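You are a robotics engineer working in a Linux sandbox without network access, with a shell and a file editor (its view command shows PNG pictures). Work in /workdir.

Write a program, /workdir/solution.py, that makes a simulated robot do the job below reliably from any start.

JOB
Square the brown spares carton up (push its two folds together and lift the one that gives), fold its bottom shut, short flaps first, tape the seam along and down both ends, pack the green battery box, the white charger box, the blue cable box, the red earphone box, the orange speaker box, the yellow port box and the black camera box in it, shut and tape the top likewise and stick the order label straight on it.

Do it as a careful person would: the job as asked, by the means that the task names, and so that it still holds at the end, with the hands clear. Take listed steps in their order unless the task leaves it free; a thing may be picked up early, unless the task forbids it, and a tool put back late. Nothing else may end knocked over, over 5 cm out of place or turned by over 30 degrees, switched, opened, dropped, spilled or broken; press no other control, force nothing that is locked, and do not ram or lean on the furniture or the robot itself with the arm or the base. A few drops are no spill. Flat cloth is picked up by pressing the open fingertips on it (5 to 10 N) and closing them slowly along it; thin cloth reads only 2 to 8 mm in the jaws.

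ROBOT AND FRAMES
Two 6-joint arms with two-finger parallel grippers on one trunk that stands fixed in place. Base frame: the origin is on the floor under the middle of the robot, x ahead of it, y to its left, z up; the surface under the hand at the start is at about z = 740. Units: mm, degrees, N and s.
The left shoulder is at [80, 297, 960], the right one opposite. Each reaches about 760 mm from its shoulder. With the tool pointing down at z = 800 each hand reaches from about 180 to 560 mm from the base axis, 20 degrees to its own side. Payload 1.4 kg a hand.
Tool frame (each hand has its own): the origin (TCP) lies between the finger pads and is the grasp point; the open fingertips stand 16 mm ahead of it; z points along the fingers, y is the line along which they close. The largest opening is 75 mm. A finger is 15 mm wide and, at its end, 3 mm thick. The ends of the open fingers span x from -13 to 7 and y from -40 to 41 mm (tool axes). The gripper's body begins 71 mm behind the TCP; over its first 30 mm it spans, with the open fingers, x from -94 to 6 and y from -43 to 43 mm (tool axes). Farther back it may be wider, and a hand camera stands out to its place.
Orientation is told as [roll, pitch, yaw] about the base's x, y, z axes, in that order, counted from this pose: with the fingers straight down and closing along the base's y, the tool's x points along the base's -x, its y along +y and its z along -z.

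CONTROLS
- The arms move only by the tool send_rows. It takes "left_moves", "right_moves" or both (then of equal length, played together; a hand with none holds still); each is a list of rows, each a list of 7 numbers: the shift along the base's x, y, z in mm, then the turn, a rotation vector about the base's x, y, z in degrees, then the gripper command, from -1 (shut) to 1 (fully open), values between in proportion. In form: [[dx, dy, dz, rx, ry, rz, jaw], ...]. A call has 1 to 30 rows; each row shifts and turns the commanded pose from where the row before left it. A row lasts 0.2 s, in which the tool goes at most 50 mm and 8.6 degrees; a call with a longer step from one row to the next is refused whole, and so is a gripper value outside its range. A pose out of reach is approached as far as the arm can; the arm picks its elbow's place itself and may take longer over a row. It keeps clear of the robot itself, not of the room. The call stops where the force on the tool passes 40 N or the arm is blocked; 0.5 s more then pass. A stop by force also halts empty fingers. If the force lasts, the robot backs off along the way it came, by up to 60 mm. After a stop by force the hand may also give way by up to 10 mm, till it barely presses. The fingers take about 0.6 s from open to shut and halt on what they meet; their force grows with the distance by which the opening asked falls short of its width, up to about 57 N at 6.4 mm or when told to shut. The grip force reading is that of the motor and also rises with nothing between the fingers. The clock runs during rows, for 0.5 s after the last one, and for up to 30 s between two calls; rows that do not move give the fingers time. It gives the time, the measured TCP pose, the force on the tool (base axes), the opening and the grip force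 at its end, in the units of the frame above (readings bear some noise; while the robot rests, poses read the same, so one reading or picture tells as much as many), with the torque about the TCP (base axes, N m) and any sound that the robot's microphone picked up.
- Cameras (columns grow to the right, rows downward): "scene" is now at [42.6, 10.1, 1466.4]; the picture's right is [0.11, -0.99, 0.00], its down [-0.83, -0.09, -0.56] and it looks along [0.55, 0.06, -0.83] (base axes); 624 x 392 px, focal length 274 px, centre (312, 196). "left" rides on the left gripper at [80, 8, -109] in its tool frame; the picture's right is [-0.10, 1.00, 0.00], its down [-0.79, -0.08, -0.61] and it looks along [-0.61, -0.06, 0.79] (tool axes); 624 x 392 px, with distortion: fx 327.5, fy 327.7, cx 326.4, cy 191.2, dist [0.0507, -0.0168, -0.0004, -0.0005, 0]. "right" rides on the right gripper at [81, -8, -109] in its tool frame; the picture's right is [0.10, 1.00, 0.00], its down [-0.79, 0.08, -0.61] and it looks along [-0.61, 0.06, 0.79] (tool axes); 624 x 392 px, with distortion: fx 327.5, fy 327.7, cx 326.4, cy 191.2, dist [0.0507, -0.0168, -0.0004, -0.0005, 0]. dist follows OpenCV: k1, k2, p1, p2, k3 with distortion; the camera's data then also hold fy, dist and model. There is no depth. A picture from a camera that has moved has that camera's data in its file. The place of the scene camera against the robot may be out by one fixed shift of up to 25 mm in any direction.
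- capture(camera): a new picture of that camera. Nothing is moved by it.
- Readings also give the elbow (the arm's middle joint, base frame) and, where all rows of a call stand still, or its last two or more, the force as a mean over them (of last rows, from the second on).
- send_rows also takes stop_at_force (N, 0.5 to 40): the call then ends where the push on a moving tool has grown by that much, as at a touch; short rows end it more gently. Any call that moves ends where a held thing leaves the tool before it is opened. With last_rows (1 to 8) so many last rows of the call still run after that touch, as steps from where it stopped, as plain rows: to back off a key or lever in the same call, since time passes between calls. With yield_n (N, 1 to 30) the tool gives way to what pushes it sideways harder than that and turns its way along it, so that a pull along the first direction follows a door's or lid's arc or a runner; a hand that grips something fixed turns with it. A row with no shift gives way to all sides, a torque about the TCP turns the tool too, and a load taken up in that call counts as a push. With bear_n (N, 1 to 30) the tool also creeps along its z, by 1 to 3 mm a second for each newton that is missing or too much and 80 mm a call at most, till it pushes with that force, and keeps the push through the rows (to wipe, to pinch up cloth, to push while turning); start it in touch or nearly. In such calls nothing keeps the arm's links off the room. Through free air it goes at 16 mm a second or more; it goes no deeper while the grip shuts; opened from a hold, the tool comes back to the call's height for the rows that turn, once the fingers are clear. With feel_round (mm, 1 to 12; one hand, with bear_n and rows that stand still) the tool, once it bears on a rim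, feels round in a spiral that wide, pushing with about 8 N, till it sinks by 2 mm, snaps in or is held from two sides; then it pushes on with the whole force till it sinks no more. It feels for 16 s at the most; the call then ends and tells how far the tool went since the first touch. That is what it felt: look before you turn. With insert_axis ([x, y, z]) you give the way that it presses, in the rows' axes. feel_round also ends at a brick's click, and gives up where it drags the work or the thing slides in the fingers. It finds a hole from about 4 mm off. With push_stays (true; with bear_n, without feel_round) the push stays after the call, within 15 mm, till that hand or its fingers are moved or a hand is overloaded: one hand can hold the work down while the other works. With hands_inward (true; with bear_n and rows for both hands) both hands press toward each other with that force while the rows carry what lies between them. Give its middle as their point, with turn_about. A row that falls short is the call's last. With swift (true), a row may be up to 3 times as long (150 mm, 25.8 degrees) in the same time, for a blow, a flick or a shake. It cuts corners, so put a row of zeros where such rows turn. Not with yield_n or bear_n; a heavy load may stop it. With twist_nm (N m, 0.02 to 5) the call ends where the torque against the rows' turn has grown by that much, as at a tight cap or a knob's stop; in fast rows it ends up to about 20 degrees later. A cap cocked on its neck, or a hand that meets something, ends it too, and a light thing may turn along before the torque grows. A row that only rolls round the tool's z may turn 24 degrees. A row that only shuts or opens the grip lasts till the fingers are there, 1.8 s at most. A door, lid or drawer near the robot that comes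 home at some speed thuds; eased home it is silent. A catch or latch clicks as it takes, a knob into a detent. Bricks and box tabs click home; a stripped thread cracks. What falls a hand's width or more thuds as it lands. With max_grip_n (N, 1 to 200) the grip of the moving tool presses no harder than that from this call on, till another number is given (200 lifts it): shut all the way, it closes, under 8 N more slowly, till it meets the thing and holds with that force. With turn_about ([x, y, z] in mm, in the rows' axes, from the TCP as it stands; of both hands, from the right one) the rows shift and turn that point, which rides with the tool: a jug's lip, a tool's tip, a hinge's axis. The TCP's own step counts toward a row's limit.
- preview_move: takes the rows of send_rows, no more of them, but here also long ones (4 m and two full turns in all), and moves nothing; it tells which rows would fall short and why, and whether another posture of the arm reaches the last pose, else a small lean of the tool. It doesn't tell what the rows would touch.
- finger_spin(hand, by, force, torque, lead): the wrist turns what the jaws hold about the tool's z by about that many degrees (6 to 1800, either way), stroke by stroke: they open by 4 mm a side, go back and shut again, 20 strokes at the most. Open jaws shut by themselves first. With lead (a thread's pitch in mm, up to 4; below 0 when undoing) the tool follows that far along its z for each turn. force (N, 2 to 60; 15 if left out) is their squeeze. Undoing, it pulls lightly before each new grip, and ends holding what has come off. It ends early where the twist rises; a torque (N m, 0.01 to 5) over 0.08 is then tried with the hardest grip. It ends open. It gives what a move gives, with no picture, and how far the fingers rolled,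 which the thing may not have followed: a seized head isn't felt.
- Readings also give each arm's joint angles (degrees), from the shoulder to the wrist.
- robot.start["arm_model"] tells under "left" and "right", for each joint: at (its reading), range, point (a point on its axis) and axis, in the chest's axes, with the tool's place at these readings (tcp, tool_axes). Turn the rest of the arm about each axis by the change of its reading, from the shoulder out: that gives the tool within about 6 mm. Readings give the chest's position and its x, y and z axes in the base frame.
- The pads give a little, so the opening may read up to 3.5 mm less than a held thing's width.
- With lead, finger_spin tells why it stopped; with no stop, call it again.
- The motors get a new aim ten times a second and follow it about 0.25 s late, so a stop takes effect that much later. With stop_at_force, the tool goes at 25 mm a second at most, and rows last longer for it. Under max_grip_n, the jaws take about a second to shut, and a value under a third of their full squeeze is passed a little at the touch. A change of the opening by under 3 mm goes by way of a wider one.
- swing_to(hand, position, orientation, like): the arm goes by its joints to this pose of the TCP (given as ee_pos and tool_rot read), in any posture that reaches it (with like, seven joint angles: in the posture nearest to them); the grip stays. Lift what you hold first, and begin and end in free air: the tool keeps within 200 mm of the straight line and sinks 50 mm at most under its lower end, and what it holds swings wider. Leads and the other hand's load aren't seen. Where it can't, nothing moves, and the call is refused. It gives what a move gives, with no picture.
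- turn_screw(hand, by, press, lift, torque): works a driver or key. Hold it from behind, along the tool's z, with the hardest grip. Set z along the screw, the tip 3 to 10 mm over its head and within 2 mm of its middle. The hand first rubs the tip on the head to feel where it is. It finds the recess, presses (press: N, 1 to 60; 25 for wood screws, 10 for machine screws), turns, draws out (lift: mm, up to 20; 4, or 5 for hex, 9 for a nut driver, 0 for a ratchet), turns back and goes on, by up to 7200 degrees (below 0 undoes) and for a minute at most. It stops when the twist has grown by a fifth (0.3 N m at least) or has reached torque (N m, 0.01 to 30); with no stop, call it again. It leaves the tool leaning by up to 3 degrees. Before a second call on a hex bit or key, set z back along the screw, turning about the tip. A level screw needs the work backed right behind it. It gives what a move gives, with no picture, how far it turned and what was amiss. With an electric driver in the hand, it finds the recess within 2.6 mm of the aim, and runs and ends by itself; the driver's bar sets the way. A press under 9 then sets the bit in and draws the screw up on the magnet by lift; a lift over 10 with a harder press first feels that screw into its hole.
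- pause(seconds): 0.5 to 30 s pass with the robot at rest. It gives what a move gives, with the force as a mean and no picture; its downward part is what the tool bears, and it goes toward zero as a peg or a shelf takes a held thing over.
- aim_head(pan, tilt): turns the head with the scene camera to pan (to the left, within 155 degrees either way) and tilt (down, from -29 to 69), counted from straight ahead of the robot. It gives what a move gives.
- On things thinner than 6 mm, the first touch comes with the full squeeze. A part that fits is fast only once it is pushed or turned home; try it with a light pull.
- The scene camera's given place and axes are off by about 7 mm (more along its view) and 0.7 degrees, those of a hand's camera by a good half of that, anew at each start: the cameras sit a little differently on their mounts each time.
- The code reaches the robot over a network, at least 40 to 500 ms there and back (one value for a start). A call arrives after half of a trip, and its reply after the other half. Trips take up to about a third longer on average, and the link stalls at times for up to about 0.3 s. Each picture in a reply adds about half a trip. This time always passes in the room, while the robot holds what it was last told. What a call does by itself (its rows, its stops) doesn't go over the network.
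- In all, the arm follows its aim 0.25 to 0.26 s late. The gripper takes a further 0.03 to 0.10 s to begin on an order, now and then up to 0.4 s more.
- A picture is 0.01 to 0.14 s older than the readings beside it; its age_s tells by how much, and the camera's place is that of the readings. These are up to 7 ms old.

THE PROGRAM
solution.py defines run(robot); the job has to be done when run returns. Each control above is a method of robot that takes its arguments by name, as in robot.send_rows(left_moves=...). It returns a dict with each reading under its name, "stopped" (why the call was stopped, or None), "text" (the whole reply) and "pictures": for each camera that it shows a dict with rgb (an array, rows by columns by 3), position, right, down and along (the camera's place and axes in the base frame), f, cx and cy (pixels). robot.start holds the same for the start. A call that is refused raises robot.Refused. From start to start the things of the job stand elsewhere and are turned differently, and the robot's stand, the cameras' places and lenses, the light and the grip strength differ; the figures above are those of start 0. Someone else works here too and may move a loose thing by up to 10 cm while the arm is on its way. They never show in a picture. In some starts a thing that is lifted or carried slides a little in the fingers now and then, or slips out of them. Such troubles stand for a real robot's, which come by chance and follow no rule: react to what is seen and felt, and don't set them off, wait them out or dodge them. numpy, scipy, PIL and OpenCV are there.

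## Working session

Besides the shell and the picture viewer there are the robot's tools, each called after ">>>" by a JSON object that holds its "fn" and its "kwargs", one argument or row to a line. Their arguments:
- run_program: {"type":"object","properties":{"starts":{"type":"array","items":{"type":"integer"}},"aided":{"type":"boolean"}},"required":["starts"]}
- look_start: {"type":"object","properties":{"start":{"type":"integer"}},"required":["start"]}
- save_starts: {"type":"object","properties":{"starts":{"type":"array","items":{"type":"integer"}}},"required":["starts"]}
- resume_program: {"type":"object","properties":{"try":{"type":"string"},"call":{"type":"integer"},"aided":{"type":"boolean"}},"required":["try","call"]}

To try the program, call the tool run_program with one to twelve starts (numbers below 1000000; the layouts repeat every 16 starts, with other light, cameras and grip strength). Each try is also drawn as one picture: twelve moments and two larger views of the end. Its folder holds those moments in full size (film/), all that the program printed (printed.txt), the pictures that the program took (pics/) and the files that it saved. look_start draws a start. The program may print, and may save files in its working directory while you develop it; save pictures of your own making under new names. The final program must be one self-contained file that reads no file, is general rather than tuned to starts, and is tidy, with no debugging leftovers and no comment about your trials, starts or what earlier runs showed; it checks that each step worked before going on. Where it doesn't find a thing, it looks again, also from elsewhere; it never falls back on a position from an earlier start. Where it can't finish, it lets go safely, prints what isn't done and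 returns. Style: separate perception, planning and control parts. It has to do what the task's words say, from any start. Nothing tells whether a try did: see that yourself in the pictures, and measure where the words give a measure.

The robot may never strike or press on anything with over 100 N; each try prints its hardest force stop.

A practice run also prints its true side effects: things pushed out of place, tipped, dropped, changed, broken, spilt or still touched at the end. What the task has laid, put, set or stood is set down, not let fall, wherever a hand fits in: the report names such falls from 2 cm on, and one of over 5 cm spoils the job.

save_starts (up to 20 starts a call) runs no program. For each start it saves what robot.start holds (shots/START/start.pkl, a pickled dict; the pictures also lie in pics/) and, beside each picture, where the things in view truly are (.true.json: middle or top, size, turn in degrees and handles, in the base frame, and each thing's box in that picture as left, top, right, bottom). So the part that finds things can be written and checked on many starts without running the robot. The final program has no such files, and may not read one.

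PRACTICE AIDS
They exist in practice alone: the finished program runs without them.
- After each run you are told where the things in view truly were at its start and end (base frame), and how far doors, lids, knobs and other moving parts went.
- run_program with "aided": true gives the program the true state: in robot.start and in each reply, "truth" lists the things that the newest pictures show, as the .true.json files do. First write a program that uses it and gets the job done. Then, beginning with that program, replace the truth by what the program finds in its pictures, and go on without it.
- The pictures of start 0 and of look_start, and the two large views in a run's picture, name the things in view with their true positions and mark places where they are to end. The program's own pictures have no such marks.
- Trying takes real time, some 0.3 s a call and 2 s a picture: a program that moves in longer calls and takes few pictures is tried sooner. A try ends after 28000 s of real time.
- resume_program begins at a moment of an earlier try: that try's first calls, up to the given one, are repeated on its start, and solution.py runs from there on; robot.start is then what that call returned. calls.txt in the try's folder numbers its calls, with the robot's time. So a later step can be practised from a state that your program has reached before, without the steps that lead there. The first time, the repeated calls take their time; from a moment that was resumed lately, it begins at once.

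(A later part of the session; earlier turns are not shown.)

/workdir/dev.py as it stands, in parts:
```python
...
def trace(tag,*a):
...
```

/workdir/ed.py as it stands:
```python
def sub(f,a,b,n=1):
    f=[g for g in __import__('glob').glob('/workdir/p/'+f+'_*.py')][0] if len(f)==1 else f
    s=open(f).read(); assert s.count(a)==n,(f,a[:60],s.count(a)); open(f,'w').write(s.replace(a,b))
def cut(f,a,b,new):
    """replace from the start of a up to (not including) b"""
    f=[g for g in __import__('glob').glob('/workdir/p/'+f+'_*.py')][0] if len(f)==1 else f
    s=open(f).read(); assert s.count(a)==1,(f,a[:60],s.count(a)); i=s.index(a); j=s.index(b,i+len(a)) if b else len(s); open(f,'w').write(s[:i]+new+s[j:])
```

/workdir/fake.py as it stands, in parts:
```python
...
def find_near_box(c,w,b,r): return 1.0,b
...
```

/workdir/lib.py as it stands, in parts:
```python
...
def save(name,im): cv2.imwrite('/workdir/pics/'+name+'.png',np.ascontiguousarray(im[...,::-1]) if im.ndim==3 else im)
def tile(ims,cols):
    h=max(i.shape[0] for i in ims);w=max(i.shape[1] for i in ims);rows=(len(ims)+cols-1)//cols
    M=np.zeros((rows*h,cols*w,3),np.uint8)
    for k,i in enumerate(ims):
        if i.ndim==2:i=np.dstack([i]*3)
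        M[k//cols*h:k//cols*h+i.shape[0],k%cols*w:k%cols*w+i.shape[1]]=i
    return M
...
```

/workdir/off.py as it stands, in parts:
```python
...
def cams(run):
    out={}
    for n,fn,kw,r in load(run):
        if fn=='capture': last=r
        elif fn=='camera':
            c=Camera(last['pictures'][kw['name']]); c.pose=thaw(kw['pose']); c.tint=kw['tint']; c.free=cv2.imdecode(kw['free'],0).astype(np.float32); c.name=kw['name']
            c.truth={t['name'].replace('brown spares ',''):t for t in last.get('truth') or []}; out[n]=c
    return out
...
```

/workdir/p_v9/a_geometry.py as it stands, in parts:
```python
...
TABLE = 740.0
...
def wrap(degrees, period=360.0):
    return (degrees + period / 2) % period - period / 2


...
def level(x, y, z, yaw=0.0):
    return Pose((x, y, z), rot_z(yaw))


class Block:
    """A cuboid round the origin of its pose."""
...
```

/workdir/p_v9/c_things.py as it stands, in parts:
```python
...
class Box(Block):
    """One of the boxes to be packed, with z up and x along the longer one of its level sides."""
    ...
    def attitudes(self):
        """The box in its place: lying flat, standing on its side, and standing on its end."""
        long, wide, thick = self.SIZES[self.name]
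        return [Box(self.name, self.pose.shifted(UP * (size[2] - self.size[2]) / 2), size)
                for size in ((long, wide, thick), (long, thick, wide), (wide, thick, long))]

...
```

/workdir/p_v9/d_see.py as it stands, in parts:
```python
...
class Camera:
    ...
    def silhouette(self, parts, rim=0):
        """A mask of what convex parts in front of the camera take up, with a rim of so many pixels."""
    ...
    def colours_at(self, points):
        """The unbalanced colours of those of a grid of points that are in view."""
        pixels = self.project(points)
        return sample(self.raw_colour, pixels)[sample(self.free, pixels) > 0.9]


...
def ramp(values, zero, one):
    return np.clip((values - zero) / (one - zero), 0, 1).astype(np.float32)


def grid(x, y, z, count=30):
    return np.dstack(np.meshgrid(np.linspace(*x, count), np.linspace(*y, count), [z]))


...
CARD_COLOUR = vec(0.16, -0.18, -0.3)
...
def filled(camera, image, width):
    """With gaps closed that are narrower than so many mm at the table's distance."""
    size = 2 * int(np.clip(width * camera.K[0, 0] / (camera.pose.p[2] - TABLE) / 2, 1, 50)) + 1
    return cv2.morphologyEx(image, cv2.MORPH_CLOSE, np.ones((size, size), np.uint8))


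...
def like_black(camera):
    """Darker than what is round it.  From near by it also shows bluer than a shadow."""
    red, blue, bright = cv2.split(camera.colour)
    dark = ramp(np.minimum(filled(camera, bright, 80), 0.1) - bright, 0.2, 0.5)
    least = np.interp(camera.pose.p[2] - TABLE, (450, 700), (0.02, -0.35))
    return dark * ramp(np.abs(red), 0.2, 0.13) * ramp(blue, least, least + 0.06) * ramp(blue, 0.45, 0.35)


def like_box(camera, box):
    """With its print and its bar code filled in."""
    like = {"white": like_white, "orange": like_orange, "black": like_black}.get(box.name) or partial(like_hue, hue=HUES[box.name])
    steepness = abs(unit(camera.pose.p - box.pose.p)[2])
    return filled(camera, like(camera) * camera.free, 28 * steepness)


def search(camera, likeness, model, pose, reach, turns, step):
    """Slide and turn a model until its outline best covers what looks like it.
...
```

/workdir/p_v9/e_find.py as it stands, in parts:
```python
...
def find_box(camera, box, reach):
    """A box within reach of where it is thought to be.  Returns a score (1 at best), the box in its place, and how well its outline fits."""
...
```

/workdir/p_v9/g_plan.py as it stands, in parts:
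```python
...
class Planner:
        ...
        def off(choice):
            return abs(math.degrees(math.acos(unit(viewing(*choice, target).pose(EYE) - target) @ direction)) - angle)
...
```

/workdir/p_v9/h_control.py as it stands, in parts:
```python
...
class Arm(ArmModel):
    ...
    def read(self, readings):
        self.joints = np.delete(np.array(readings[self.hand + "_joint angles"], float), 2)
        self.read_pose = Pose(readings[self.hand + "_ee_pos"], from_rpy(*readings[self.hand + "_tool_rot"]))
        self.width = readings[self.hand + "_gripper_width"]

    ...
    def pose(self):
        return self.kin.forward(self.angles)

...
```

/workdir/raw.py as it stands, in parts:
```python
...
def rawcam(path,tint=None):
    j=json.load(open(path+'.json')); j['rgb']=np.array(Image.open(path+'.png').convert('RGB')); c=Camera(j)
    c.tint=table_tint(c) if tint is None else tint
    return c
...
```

View /workdir/pics/mont.png

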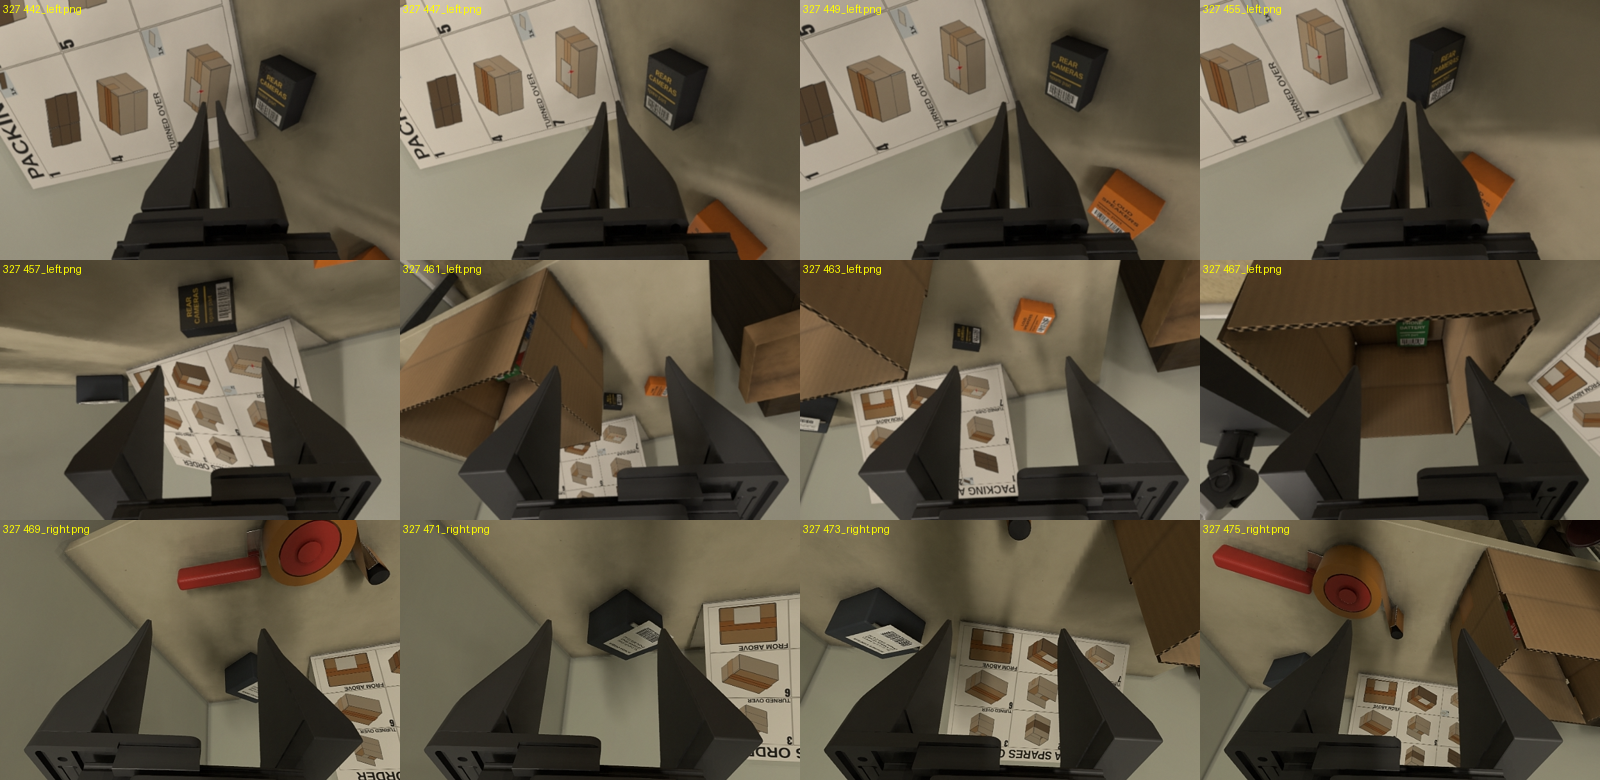

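```bash
cd /workdir; grep -l "\.json" *.py | grep -v "final_\|sol_\|solution" | xargs ls -t | head -5; f=$(grep -l "\.json" *.py | grep -v "final_\|sol_\|solution" | xargs ls -t | head -1); cat $f | head -30; grep -n "^def find_box(" -A26 p/e_find.py; grep -n "^def like_box" -A24 p/d_see.py; grep -n "^class Box" -A45 p/c_things.py
```

```text
raw.py
lib.py
from plib import *
import json
from PIL import Image
def rawcam(path,tint=None):
    j=json.load(open(path+'.json')); j['rgb']=np.array(Image.open(path+'.png').convert('RGB')); c=Camera(j)
    c.tint=table_tint(c) if tint is None else tint
    return c
def flat(c,P,z,sc=3):
    X,Y=np.meshgrid(np.arange(-180,190,1/sc),np.arange(90,-100,-1/sc))
    im=np.ascontiguousarray(sample(c.rgb,c.project(P(np.dstack([X,Y,0*X+z])))).astype(np.uint8))
    for x in range(-150,190,50): cv2.line(im,((x+180)*sc,0),((x+180)*sc,999),(0,200,200),1); cv2.putText(im,str(x),((x+180)*sc,12),0,.4,(255,255,0),1)
    for y in range(-50,90,50): cv2.line(im,(0,(90-y)*sc),(2000,(90-y)*sc),(0,200,200),1); cv2.putText(im,str(y),(0,(90-y)*sc),0,.4,(255,255,0),1)
    return im
151:def find_box(camera, box, reach):
152-    """A box within reach of where it is thought to be.  Returns a score (1 at best), the box in its place, and how well its outline fits."""
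153-    def parts(pose):
154-        return [box.at(pose).corners]
155-    seen, pose = like_box(camera, box), box.pose
156-    if reach > 40:
157-        pose = search(camera, seen, parts, pose, reach, range(0, 180, 30), 4)[1]
158-    turned, unturned = (search(camera, seen, parts, Pose(pose.p, box.pose.R), 10 if reach > 40 else reach, turns, 1.5)
159-                        for turns in (range(15, 170, 5), range(-10, 15, 5)))
160-    score, pose = turned if turned[0] > unturned[0] + 0.03 * (reach <= 40) else unturned
161-    x, outlined = fit([camera], lambda _: seen, lambda x: parts(pose.moved(*x)), (3, 3, 4), (4, 3, 2))
162-    return score, box.at(pose.moved(*x)), outlined
163-
164-
165-def find_near_box(camera, world, box, reach):
166-    """The score and the place of a box before a hand's camera.  It counts as lying flat unless it shows clearly better as tipped.
167-
168-    A white one stands out only against the table, and only by a little.
169-    """
170-    if box.name == "white":
171-        camera = camera.without([World.leaflet(world.board).corners])
172-        camera.free *= camera.silhouette(World.tiles(world.table, (-10, -9)))
173-        round_it = camera.without([box.corners], 4).colours_at(level(*box.pose.p[:2], TABLE)(grid((-110, 110), (-110, 110), 0)))
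174-        blues = [blue for red, blue, _ in round_it - camera.tint if abs(red) < 0.08 and abs(blue) < 0.15]
175-        camera.tint = camera.tint + (0, np.median(blues + [0.0] * 10), 0)
176-
177-    def sought(guess, within):
149:def like_box(camera, box):
150-    """With its print and its bar code filled in."""
151-    like = {"white": like_white, "orange": like_orange, "black": like_black}.get(box.name) or partial(like_hue, hue=HUES[box.name])
152-    steepness = abs(unit(camera.pose.p - box.pose.p)[2])
153-    return filled(camera, like(camera) * camera.free, 28 * steepness)
154-
155-
156-def search(camera, likeness, model, pose, reach, turns, step):
157-    """Slide and turn a model until its outline best covers what looks like it.
158-
159-    model(pose) gives convex parts.  Returns the score (1 at best) and the pose.
160-    """
161-    height = pose.p[2]
162-    outlines = [[camera.cast(part, height)[:, :2] - pose.p[:2] for part in model(pose.moved(0, 0, turn))] for turn in turns]
163-    rim = 4
164-    half = int(max(np.abs(part).max() for parts in outlines for part in parts) / step) + rim + 1
165-    slide = int(reach / step)
166-    line = np.arange(-half - slide, half + slide + 1) * step
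167-    pixels = camera.project(pose.p + np.dstack([*np.meshgrid(line, line), np.zeros((len(line),) * 2)]))
168-    evidence = sample((2 * likeness - 1) * camera.free, pixels)
169-    best = (-np.inf, pose)
170-    for turn, parts in zip(turns, outlines):
171-        inside = np.zeros((2 * half + 1,) * 2, np.uint8)
172-        for part in parts:
173-            cv2.fillConvexPoly(inside, cv2.convexHull(np.int32((part / step + half) * 16)), 1, shift=4)
108:class Box(Block):
109-    """One of the boxes to be packed, with z up and x along the longer one of its level sides."""
110-
111-    SIZES = {"green": (72, 54, 18), "white": (62, 46, 34), "blue": (76, 40, 24), "red": (58, 52, 28),
112-             "orange": (56, 44, 26), "yellow": (52, 42, 20), "black": (48, 38, 22)}
113-
114-    def __init__(self, name, pose, size=None):
115-        super().__init__(pose, self.SIZES[name] if size is None else size)
116-        self.name = name
117-
118-    def at(self, pose):
119-        return Box(self.name, pose, self.size)
120-
121-    @property
122-    def top(self):
123-        return self.pose.p + UP * self.size[2] / 2
124-
125-    @property
126-    def tipped(self):
127-        return self.size[2] > self.size[1]
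128-
129-    def attitudes(self):
130-        """The box in its place: lying flat, standing on its side, and standing on its end."""
131-        long, wide, thick = self.SIZES[self.name]
132-        return [Box(self.name, self.pose.shifted(UP * (size[2] - self.size[2]) / 2), size)
133-                for size in ((long, wide, thick), (long, thick, wide), (wide, thick, long))]
134-
135-    def leaning(self, angle):
136-        """The box as it is rolled about one of the edges along x that it stands on."""
137-        edge = self.size * (0, -np.sign(angle), -1) / 2
138-        return self.at(self.pose @ Pose(edge, rot_x(angle)) @ Pose(-edge))
139-
140-    def fallen(self, angle):
141-        """The tipped box once it has come to lie flat from leaning by an angle."""
142-        on_end = self.size[2] > self.size[0]
143-        return Box(self.name, level(*self.leaning(90 * np.sign(angle)).pose.p, self.pose.yaw + 90 * on_end))
144-
145-
146-class Gun:
147-    """The tape gun.  Lying on its plate, its x runs from the handle to the roller and its z is up.
148-
149-    Out of a slip it may come to rest tipped about its x: on the rim of its roll, on its roller, or with the plate on top.
150-    """
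151-
152-    # For each of these tilts: the one at which it is let go to roll it back, and the one that it then comes to rest at.
153-    ROLLED_BACK = {-90: (-28, 0), 90: (28, 0), 180: (-96, -90)}
```

```bash
cd /workdir; grep -n "^def like_black" -A10 p/d_see.py; grep -n "^def filled" -A10 p/d_see.py; grep -n "^def card_tint" -A10 p/*.py;  grep -n "^def table_tint" -A8 p/*.py; cat > r1.py <<'E'
from raw import *
from lib import tile,save
R='runs/100_start327/pics/'
ims=[]
c0=rawcam(R+'007_left',np.zeros(3)); 
ts=[]
for n in ('007','009','012','014','018','021'):
    c=rawcam(R+n+'_left',np.zeros(3)); ts.append(c.colours_at(level(515,-140,745,0)(grid((-80,80),(-110,110),0))))
tint=np.median(np.vstack(ts),axis=0)-CARD_COLOUR; print(tint.round(2))
for n in ('449','455','457','461','463','508'):
    c=rawcam(R+n+'_left',tint); c.free*=c.silhouette([Block(level(670,69,750),(130,150,60)).corners])
    b=Box('black',level(681,69,751,57))
    print(n,[(round(s,2),round(o,2),f.pose.p.round().tolist()) for s,f,o in (find_box(c,g,100) for g in b.attitudes())])
    ims+=[cv2.resize(c.rgb,None,fx=.6,fy=.6),cv2.resize(np.uint8(like_black(c)*255),None,fx=.6,fy=.6),cv2.resize(np.uint8(like_box(c,b)*255),None,fx=.6,fy=.6)]
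save('r1',tile(ims,3))
c=rawcam(R+'488_left',tint)
E
OMP_NUM_THREADS=1 timeout 100 python3 r1.py
```

```text
141:def like_black(camera):
142-    """Darker than what is round it.  From near by it also shows bluer than a shadow."""
143-    red, blue, bright = cv2.split(camera.colour)
144-    dark = ramp(np.minimum(filled(camera, bright, 80), 0.1) - bright, 0.2, 0.5)
145-    least = np.interp(camera.pose.p[2] - TABLE, (450, 700), (0.02, -0.35))
146-    return dark * ramp(np.abs(red), 0.2, 0.13) * ramp(blue, least, least + 0.06) * ramp(blue, 0.45, 0.35)
147-
148-
149-def like_box(camera, box):
150-    """With its print and its bar code filled in."""
151-    like = {"white": like_white, "orange": like_orange, "black": like_black}.get(box.name) or partial(like_hue, hue=HUES[box.name])
86:def filled(camera, image, width):
87-    """With gaps closed that are narrower than so many mm at the table's distance."""
88-    size = 2 * int(np.clip(width * camera.K[0, 0] / (camera.pose.p[2] - TABLE) / 2, 1, 50)) + 1
89-    return cv2.morphologyEx(image, cv2.MORPH_CLOSE, np.ones((size, size), np.uint8))
90-
91-
92-def like_card(camera):
93-    red, blue, _ = cv2.split(camera.colour)
94-    return ramp(red - blue, 0.1, 0.27) * ramp(red + 0.35 * blue, 0.0, 0.05) * ramp(blue + 0.3 * red, 0.0, -0.05)
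95-
96-
p/e_find.py:25:def card_tint(cameras, ground):
p/e_find.py-26-    """What the table's colour must be for one camera, judged by its pictures of the flat carton."""
p/e_find.py-27-    patch = ground(grid((-100, 100), (-250, 80), 10))
p/e_find.py-28-    return np.median(np.vstack([camera.colours_at(patch) for camera in cameras]), axis=0) - CARD_COLOUR
p/e_find.py-29-
p/e_find.py-30-
p/e_find.py-31-def flat_parts(ground):
p/e_find.py-32-    return Carton.lying(ground, Carton.FLAT).parts()
p/e_find.py-33-
p/e_find.py-34-
p/e_find.py-35-def find_flat_carton(camera):
p/e_find.py:11:def table_tint(camera):
p/e_find.py-12-    """The table's colour: the commonest pale one in front of the robot."""
p/e_find.py-13-    colours = camera.colours_at(grid((350, 700), (-480, 350), TABLE, 80))
p/e_find.py-14-    colours = colours[(np.abs(colours[:, 0] - colours[:, 1] - 0.15) < 0.2) & (colours[:, 2] > np.median(colours[:, 2]) - 0.4)]
p/e_find.py-15-    near = np.abs(colours[::20, None, :2] - colours[:, :2]).max(-1) < 0.025
p/e_find.py-16-    return np.median(colours[near[near.sum(1).argmax()]], axis=0)
p/e_find.py-17-
p/e_find.py-18-
p/e_find.py-19-def tint_round(camera, ground):
[ 0.1 -0.2  4.9]
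449 [(0.68, np.float64(0.35), [693.0, 55.0, 751.0]), (0.63, np.float64(0.28), [688.0, 56.0, 759.0]), (0.56, np.float64(0.15), [677.0, 51.0, 764.0])]
455 [(0.54, np.float64(0.18), [736.0, 112.0, 751.0]), (0.56, np.float64(0.24), [718.0, 104.0, 759.0]), (0.51, np.float64(0.26), [701.0, 98.0, 764.0])]
457 [(0.31, np.float64(0.19), [730.0, 20.0, 751.0]), (0.18, np.float64(0.29), [698.0, 51.0, 759.0]), (0.13, np.float64(0.24), [679.0, 73.0, 764.0])]
461 [(0.24, np.float64(0.46), [669.0, 50.0, 751.0]), (0.15, np.float64(0.4), [667.0, 50.0, 759.0]), (0.12, np.float64(0.42), [638.0, 65.0, 764.0])]
463 [(0.32, np.float64(0.49), [677.0, 67.0, 751.0]), (0.23, np.float64(0.35), [676.0, 65.0, 759.0]), (0.23, np.float64(0.37), [655.0, 80.0, 764.0])]
508 [(0.36, np.float64(0.31), [752.0, -4.0, 751.0]), (0.37, np.float64(0.24), [713.0, 46.0, 759.0]), (0.36, np.float64(0.32), [684.0, 71.0, 764.0])]
```

View /workdir/pics/r1.png

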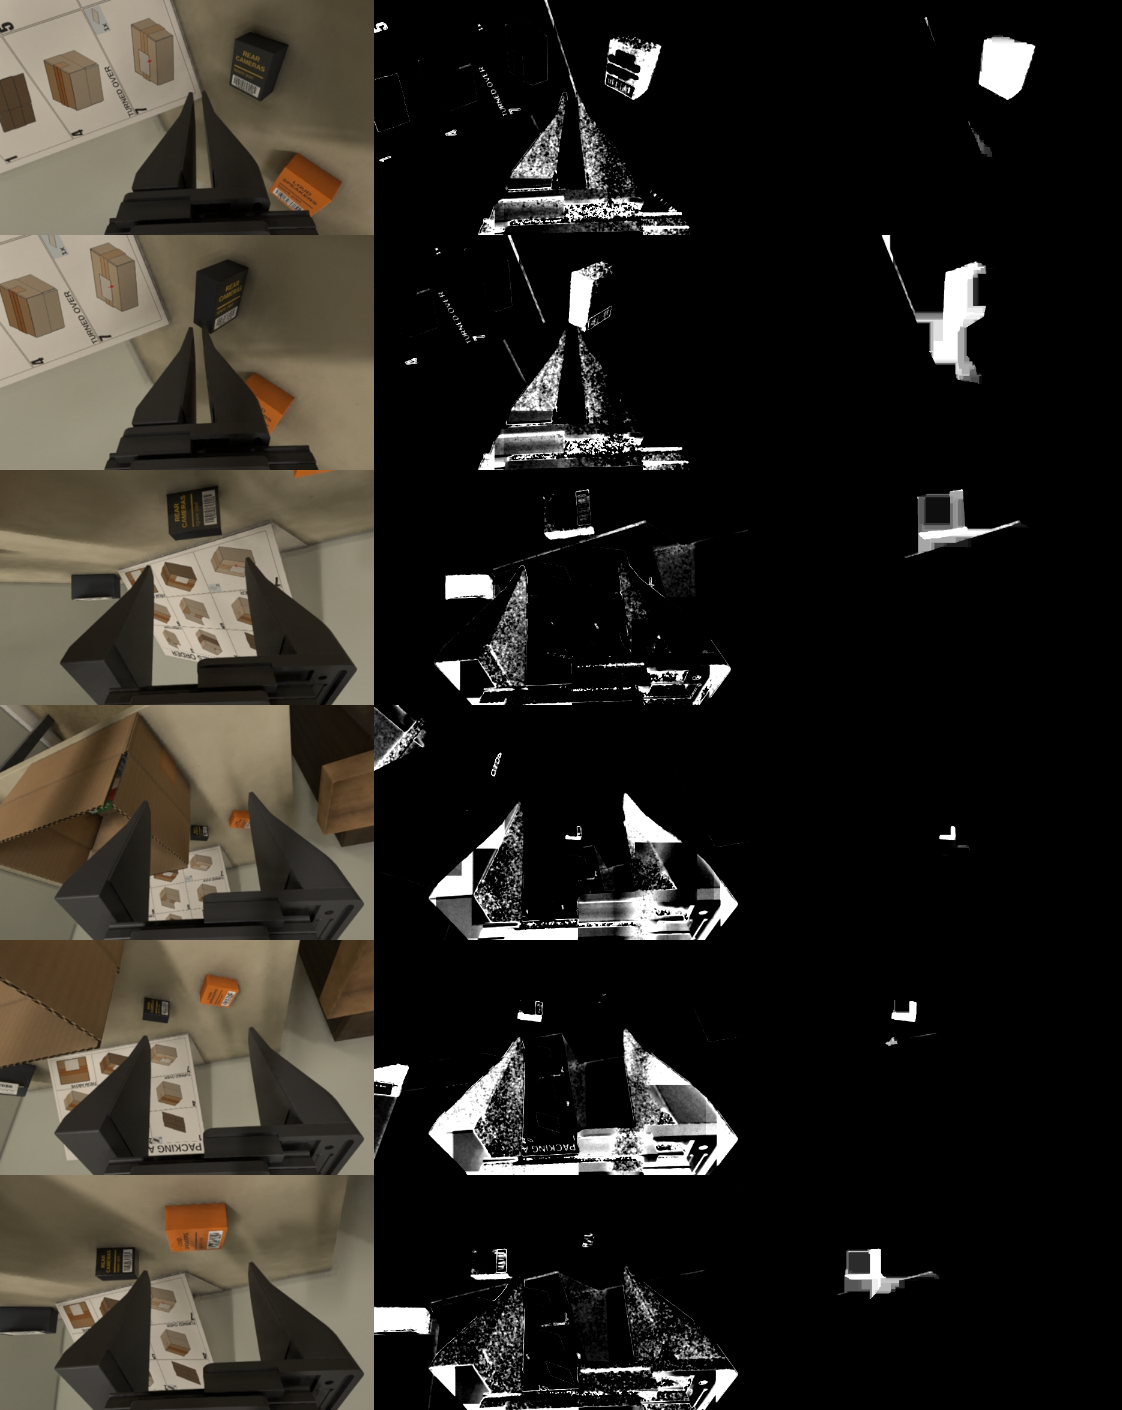

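```bash
cd /workdir; cat > e1.py <<'E'
from ed import *
cut('d','def like_black(','def like_box(','''def like_black(camera):
    """Darker than what is round it.  From near by it also shows bluer than a shadow, or else far darker."""
    red, blue, bright = cv2.split(camera.colour)
    dark = np.minimum(filled(camera, bright, 80), 0.1) - bright
    least = np.interp(camera.pose.p[2] - TABLE, (450, 700), (0.02, -0.35))
    no_shadow = np.maximum(ramp(blue, least, least + 0.06), ramp(blue, -0.16, -0.1) * ramp(dark, 0.6, 0.8) * ramp(bright, -1.0, -1.2))
    return ramp(dark, 0.2, 0.5) * ramp(np.abs(red), 0.2, 0.13) * no_shadow * ramp(blue, 0.45, 0.35)


''')
E
PYTHONPATH=. python3 e1.py; cat >> r1.py <<'E'
for n,(u,v) in (('455',(372,110)),('457',(325,50)),('463',(258,112)),('508',(200,140))):
    c=rawcam(R+n+'_left',tint); red,blue,bright=cv2.split(c.colour); dark=np.minimum(filled(c,bright,80),.1)-bright
    print(n,['%.2f'%np.median(a[v-6:v+6,u-4:u+4]) for a in (red,blue,bright,dark)])
E
OMP_NUM_THREADS=1 timeout 100 python3 r1.py | sed 's/np.float64//g' &
cat > r2.py <<'E'
exec(open('/workdir/off.py').read())
import glob,time
new=plib.like_black
def old(camera):
    red, blue, bright = cv2.split(camera.colour)
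    dark = ramp(np.minimum(filled(camera, bright, 80), 0.1) - bright, 0.2, 0.5)
    least = np.interp(camera.pose.p[2] - TABLE, (450, 700), (0.02, -0.35))
    return dark * ramp(np.abs(red), 0.2, 0.13) * ramp(blue, least, least + 0.06) * ramp(blue, 0.45, 0.35)
t0=time.time()
for d in sorted(glob.glob('runs/07[2-9]*/trace.txt'))[::-1]:
    if time.time()-t0>45: break
    r=d.split('/')[1]; k='%d_%s'%(int(r[:3]),r.split('start')[1])
    L=[(int(l.split()[0][1:]),m) for l in open(d) for m in [re.search(r' box \((\S+) bla(\d+),(-?\d+)',l)] if m] if (re:=__import__('re')) else 0
    if not L: continue
    C=cams(k)
    for n,m in L[:2]:
        b=Box('black',level(int(m[2]),int(m[3]),751,0)); out=[]
        for f in (old,new):
            plib.like_black=f; out.append(find_near_box(C[n],None,b,30))
        print(k,n,'%.2f %.2f'%(out[0][0],out[1][0]),'d %.1f %.0f'%(np.linalg.norm(out[0][1].pose.p-out[1][1].pose.p),wrap(out[0][1].pose.yaw-out[1][1].pose.yaw,180)),'T'*int(out[1][1].tipped),end=' | ')
E
OMP_NUM_THREADS=1 timeout 100 python3 r2.py; wait
```

```text
[ 0.1 -0.2  4.9]
449 [(0.8, (0.46), [695.0, 58.0, 751.0]), (0.7, (0.36), [686.0, 54.0, 759.0]), (0.63, (0.29), [676.0, 48.0, 764.0])]
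455 [(0.65, (0.2), [685.0, 70.0, 751.0]), (0.74, (0.5), [679.0, 73.0, 759.0]), (0.42, (0.2), [731.0, 125.0, 764.0])]
457 [(0.76, (0.49), [690.0, 65.0, 751.0]), (0.74, (0.57), [685.0, 71.0, 759.0]), (0.62, (0.43), [672.0, 82.0, 764.0])]
461 [(0.84, (0.76), [667.0, 52.0, 751.0]), (0.72, (0.75), [655.0, 58.0, 759.0]), (0.64, (0.54), [641.0, 63.0, 764.0])]
463 [(0.88, (0.87), [676.0, 67.0, 751.0]), (0.78, (0.81), [667.0, 73.0, 759.0]), (0.7, (0.51), [656.0, 79.0, 764.0])]
508 [(0.73, (0.43), [677.0, 69.0, 751.0]), (0.71, (0.52), [672.0, 78.0, 759.0]), (0.55, (0.28), [665.0, 85.0, 764.0])]
455 ['0.10', '-0.35', '-1.34', '0.97']
457 ['0.05', '-0.13', '-1.80', '1.37']
463 ['0.10', '-0.41', '-1.21', '0.91']
508 ['0.05', '-0.24', '-1.52', '1.25']
79_84 334 0.87 0.88 d 0.0 -0  | 79_117 316 0.88 0.88 d 0.0 -0  | 79_117 318 0.75 0.86 d 0.5 1  | 79_116 396 0.87 0.88 d 0.0 0  | 79_109 385 0.78 0.78 d 0.0 -0  | 79_108 329 0.75 0.81 d 0.5 0  | 79_107 358 0.75 0.81 d 0.3 -1  | 79_106 375 0.80 0.80 d 0.0 0  | 79_106 388 0.82 0.82 d 0.0 -0  | 79_105 332 0.72 0.77 d 0.9 0  | 79_103 354 0.73 0.73 d 0.9 -1  | 79_103 372 0.72 0.74 d 0.5 0  | 74_99 455 0.83 0.84 d 0.0 -0  | 74_98 342 0.74 0.84 d 1.8 -2  | 74_98 344 0.71 0.86 d 0.1 0  | 74_96 346 0.75 0.77 d 0.2 1  | 74_96 359 0.82 0.84 d 1.3 4  | 74_85 327 0.88 0.89 d 0.2 0  | 74_85 329 0.73 0.85 d 0.3 1  | 74_84 336 0.87 0.87 d 0.0 0  | 74_104 354 0.73 0.89 d 0.0 0  | 74_102 339 0.87 0.89 d 0.0 -0  | 74_101 336 0.87 0.88 d 0.3 -1  | 74_100 339 0.86 0.86 d 0.0 0  | 73_95 334 0.84 0.86 d 0.2 0  | 73_94 326 0.85 0.85 d 0.1 -0  | 73_92 329 0.87 0.87 d 0.0 0  | 73_92 331 0.74 0.83 d 0.6 0  | 73_90 337 0.81 0.81 d 1.3 -0  | 73_90 350 0.82 0.82 d 0.0 0  | 73_89 332 0.73 0.73 d 0.0 0  | 73_88 370 0.80 0.88 d 0.3 0  | 73_87 344 0.73 0.73 d 1.8 -1  | 73_87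 350 0.72 0.76 d 1.4 -8  | 73_86 310 0.88 0.90 d 0.0 -0  | 73_84 327 0.87 0.88 d 0.0 0  | 73_75 360 0.76 0.83 d 0.2 -0  | 72_83 423 0.85 0.85 d 0.0 0  | 72_82 332 0.74 0.86 d 1.1 0  | 72_82 334 0.77 0.87 d 0.2 0  | 72_81 351 0.79 0.82 d 2.0 0  | 72_81 364 0.77 0.79 d 0.0 0  | 72_80 348 0.76 0.77 d 0.0 0  | 72_80 361 0.82 0.82 d 1.4 4  | 72_79 312 0.88 0.89 d 0.0 0  | 72_78 356 0.85 0.86 d 0.1 -0  | 72_77 305 0.75 0.75 d 0.0 -0  | 72_76 375 0.76 0.77 d 0.0 -0  | 72_74 380 0.80 0.80 d 0.0 0  | 72_74 393 0.80 0.81 d 0.6 2  | 
```

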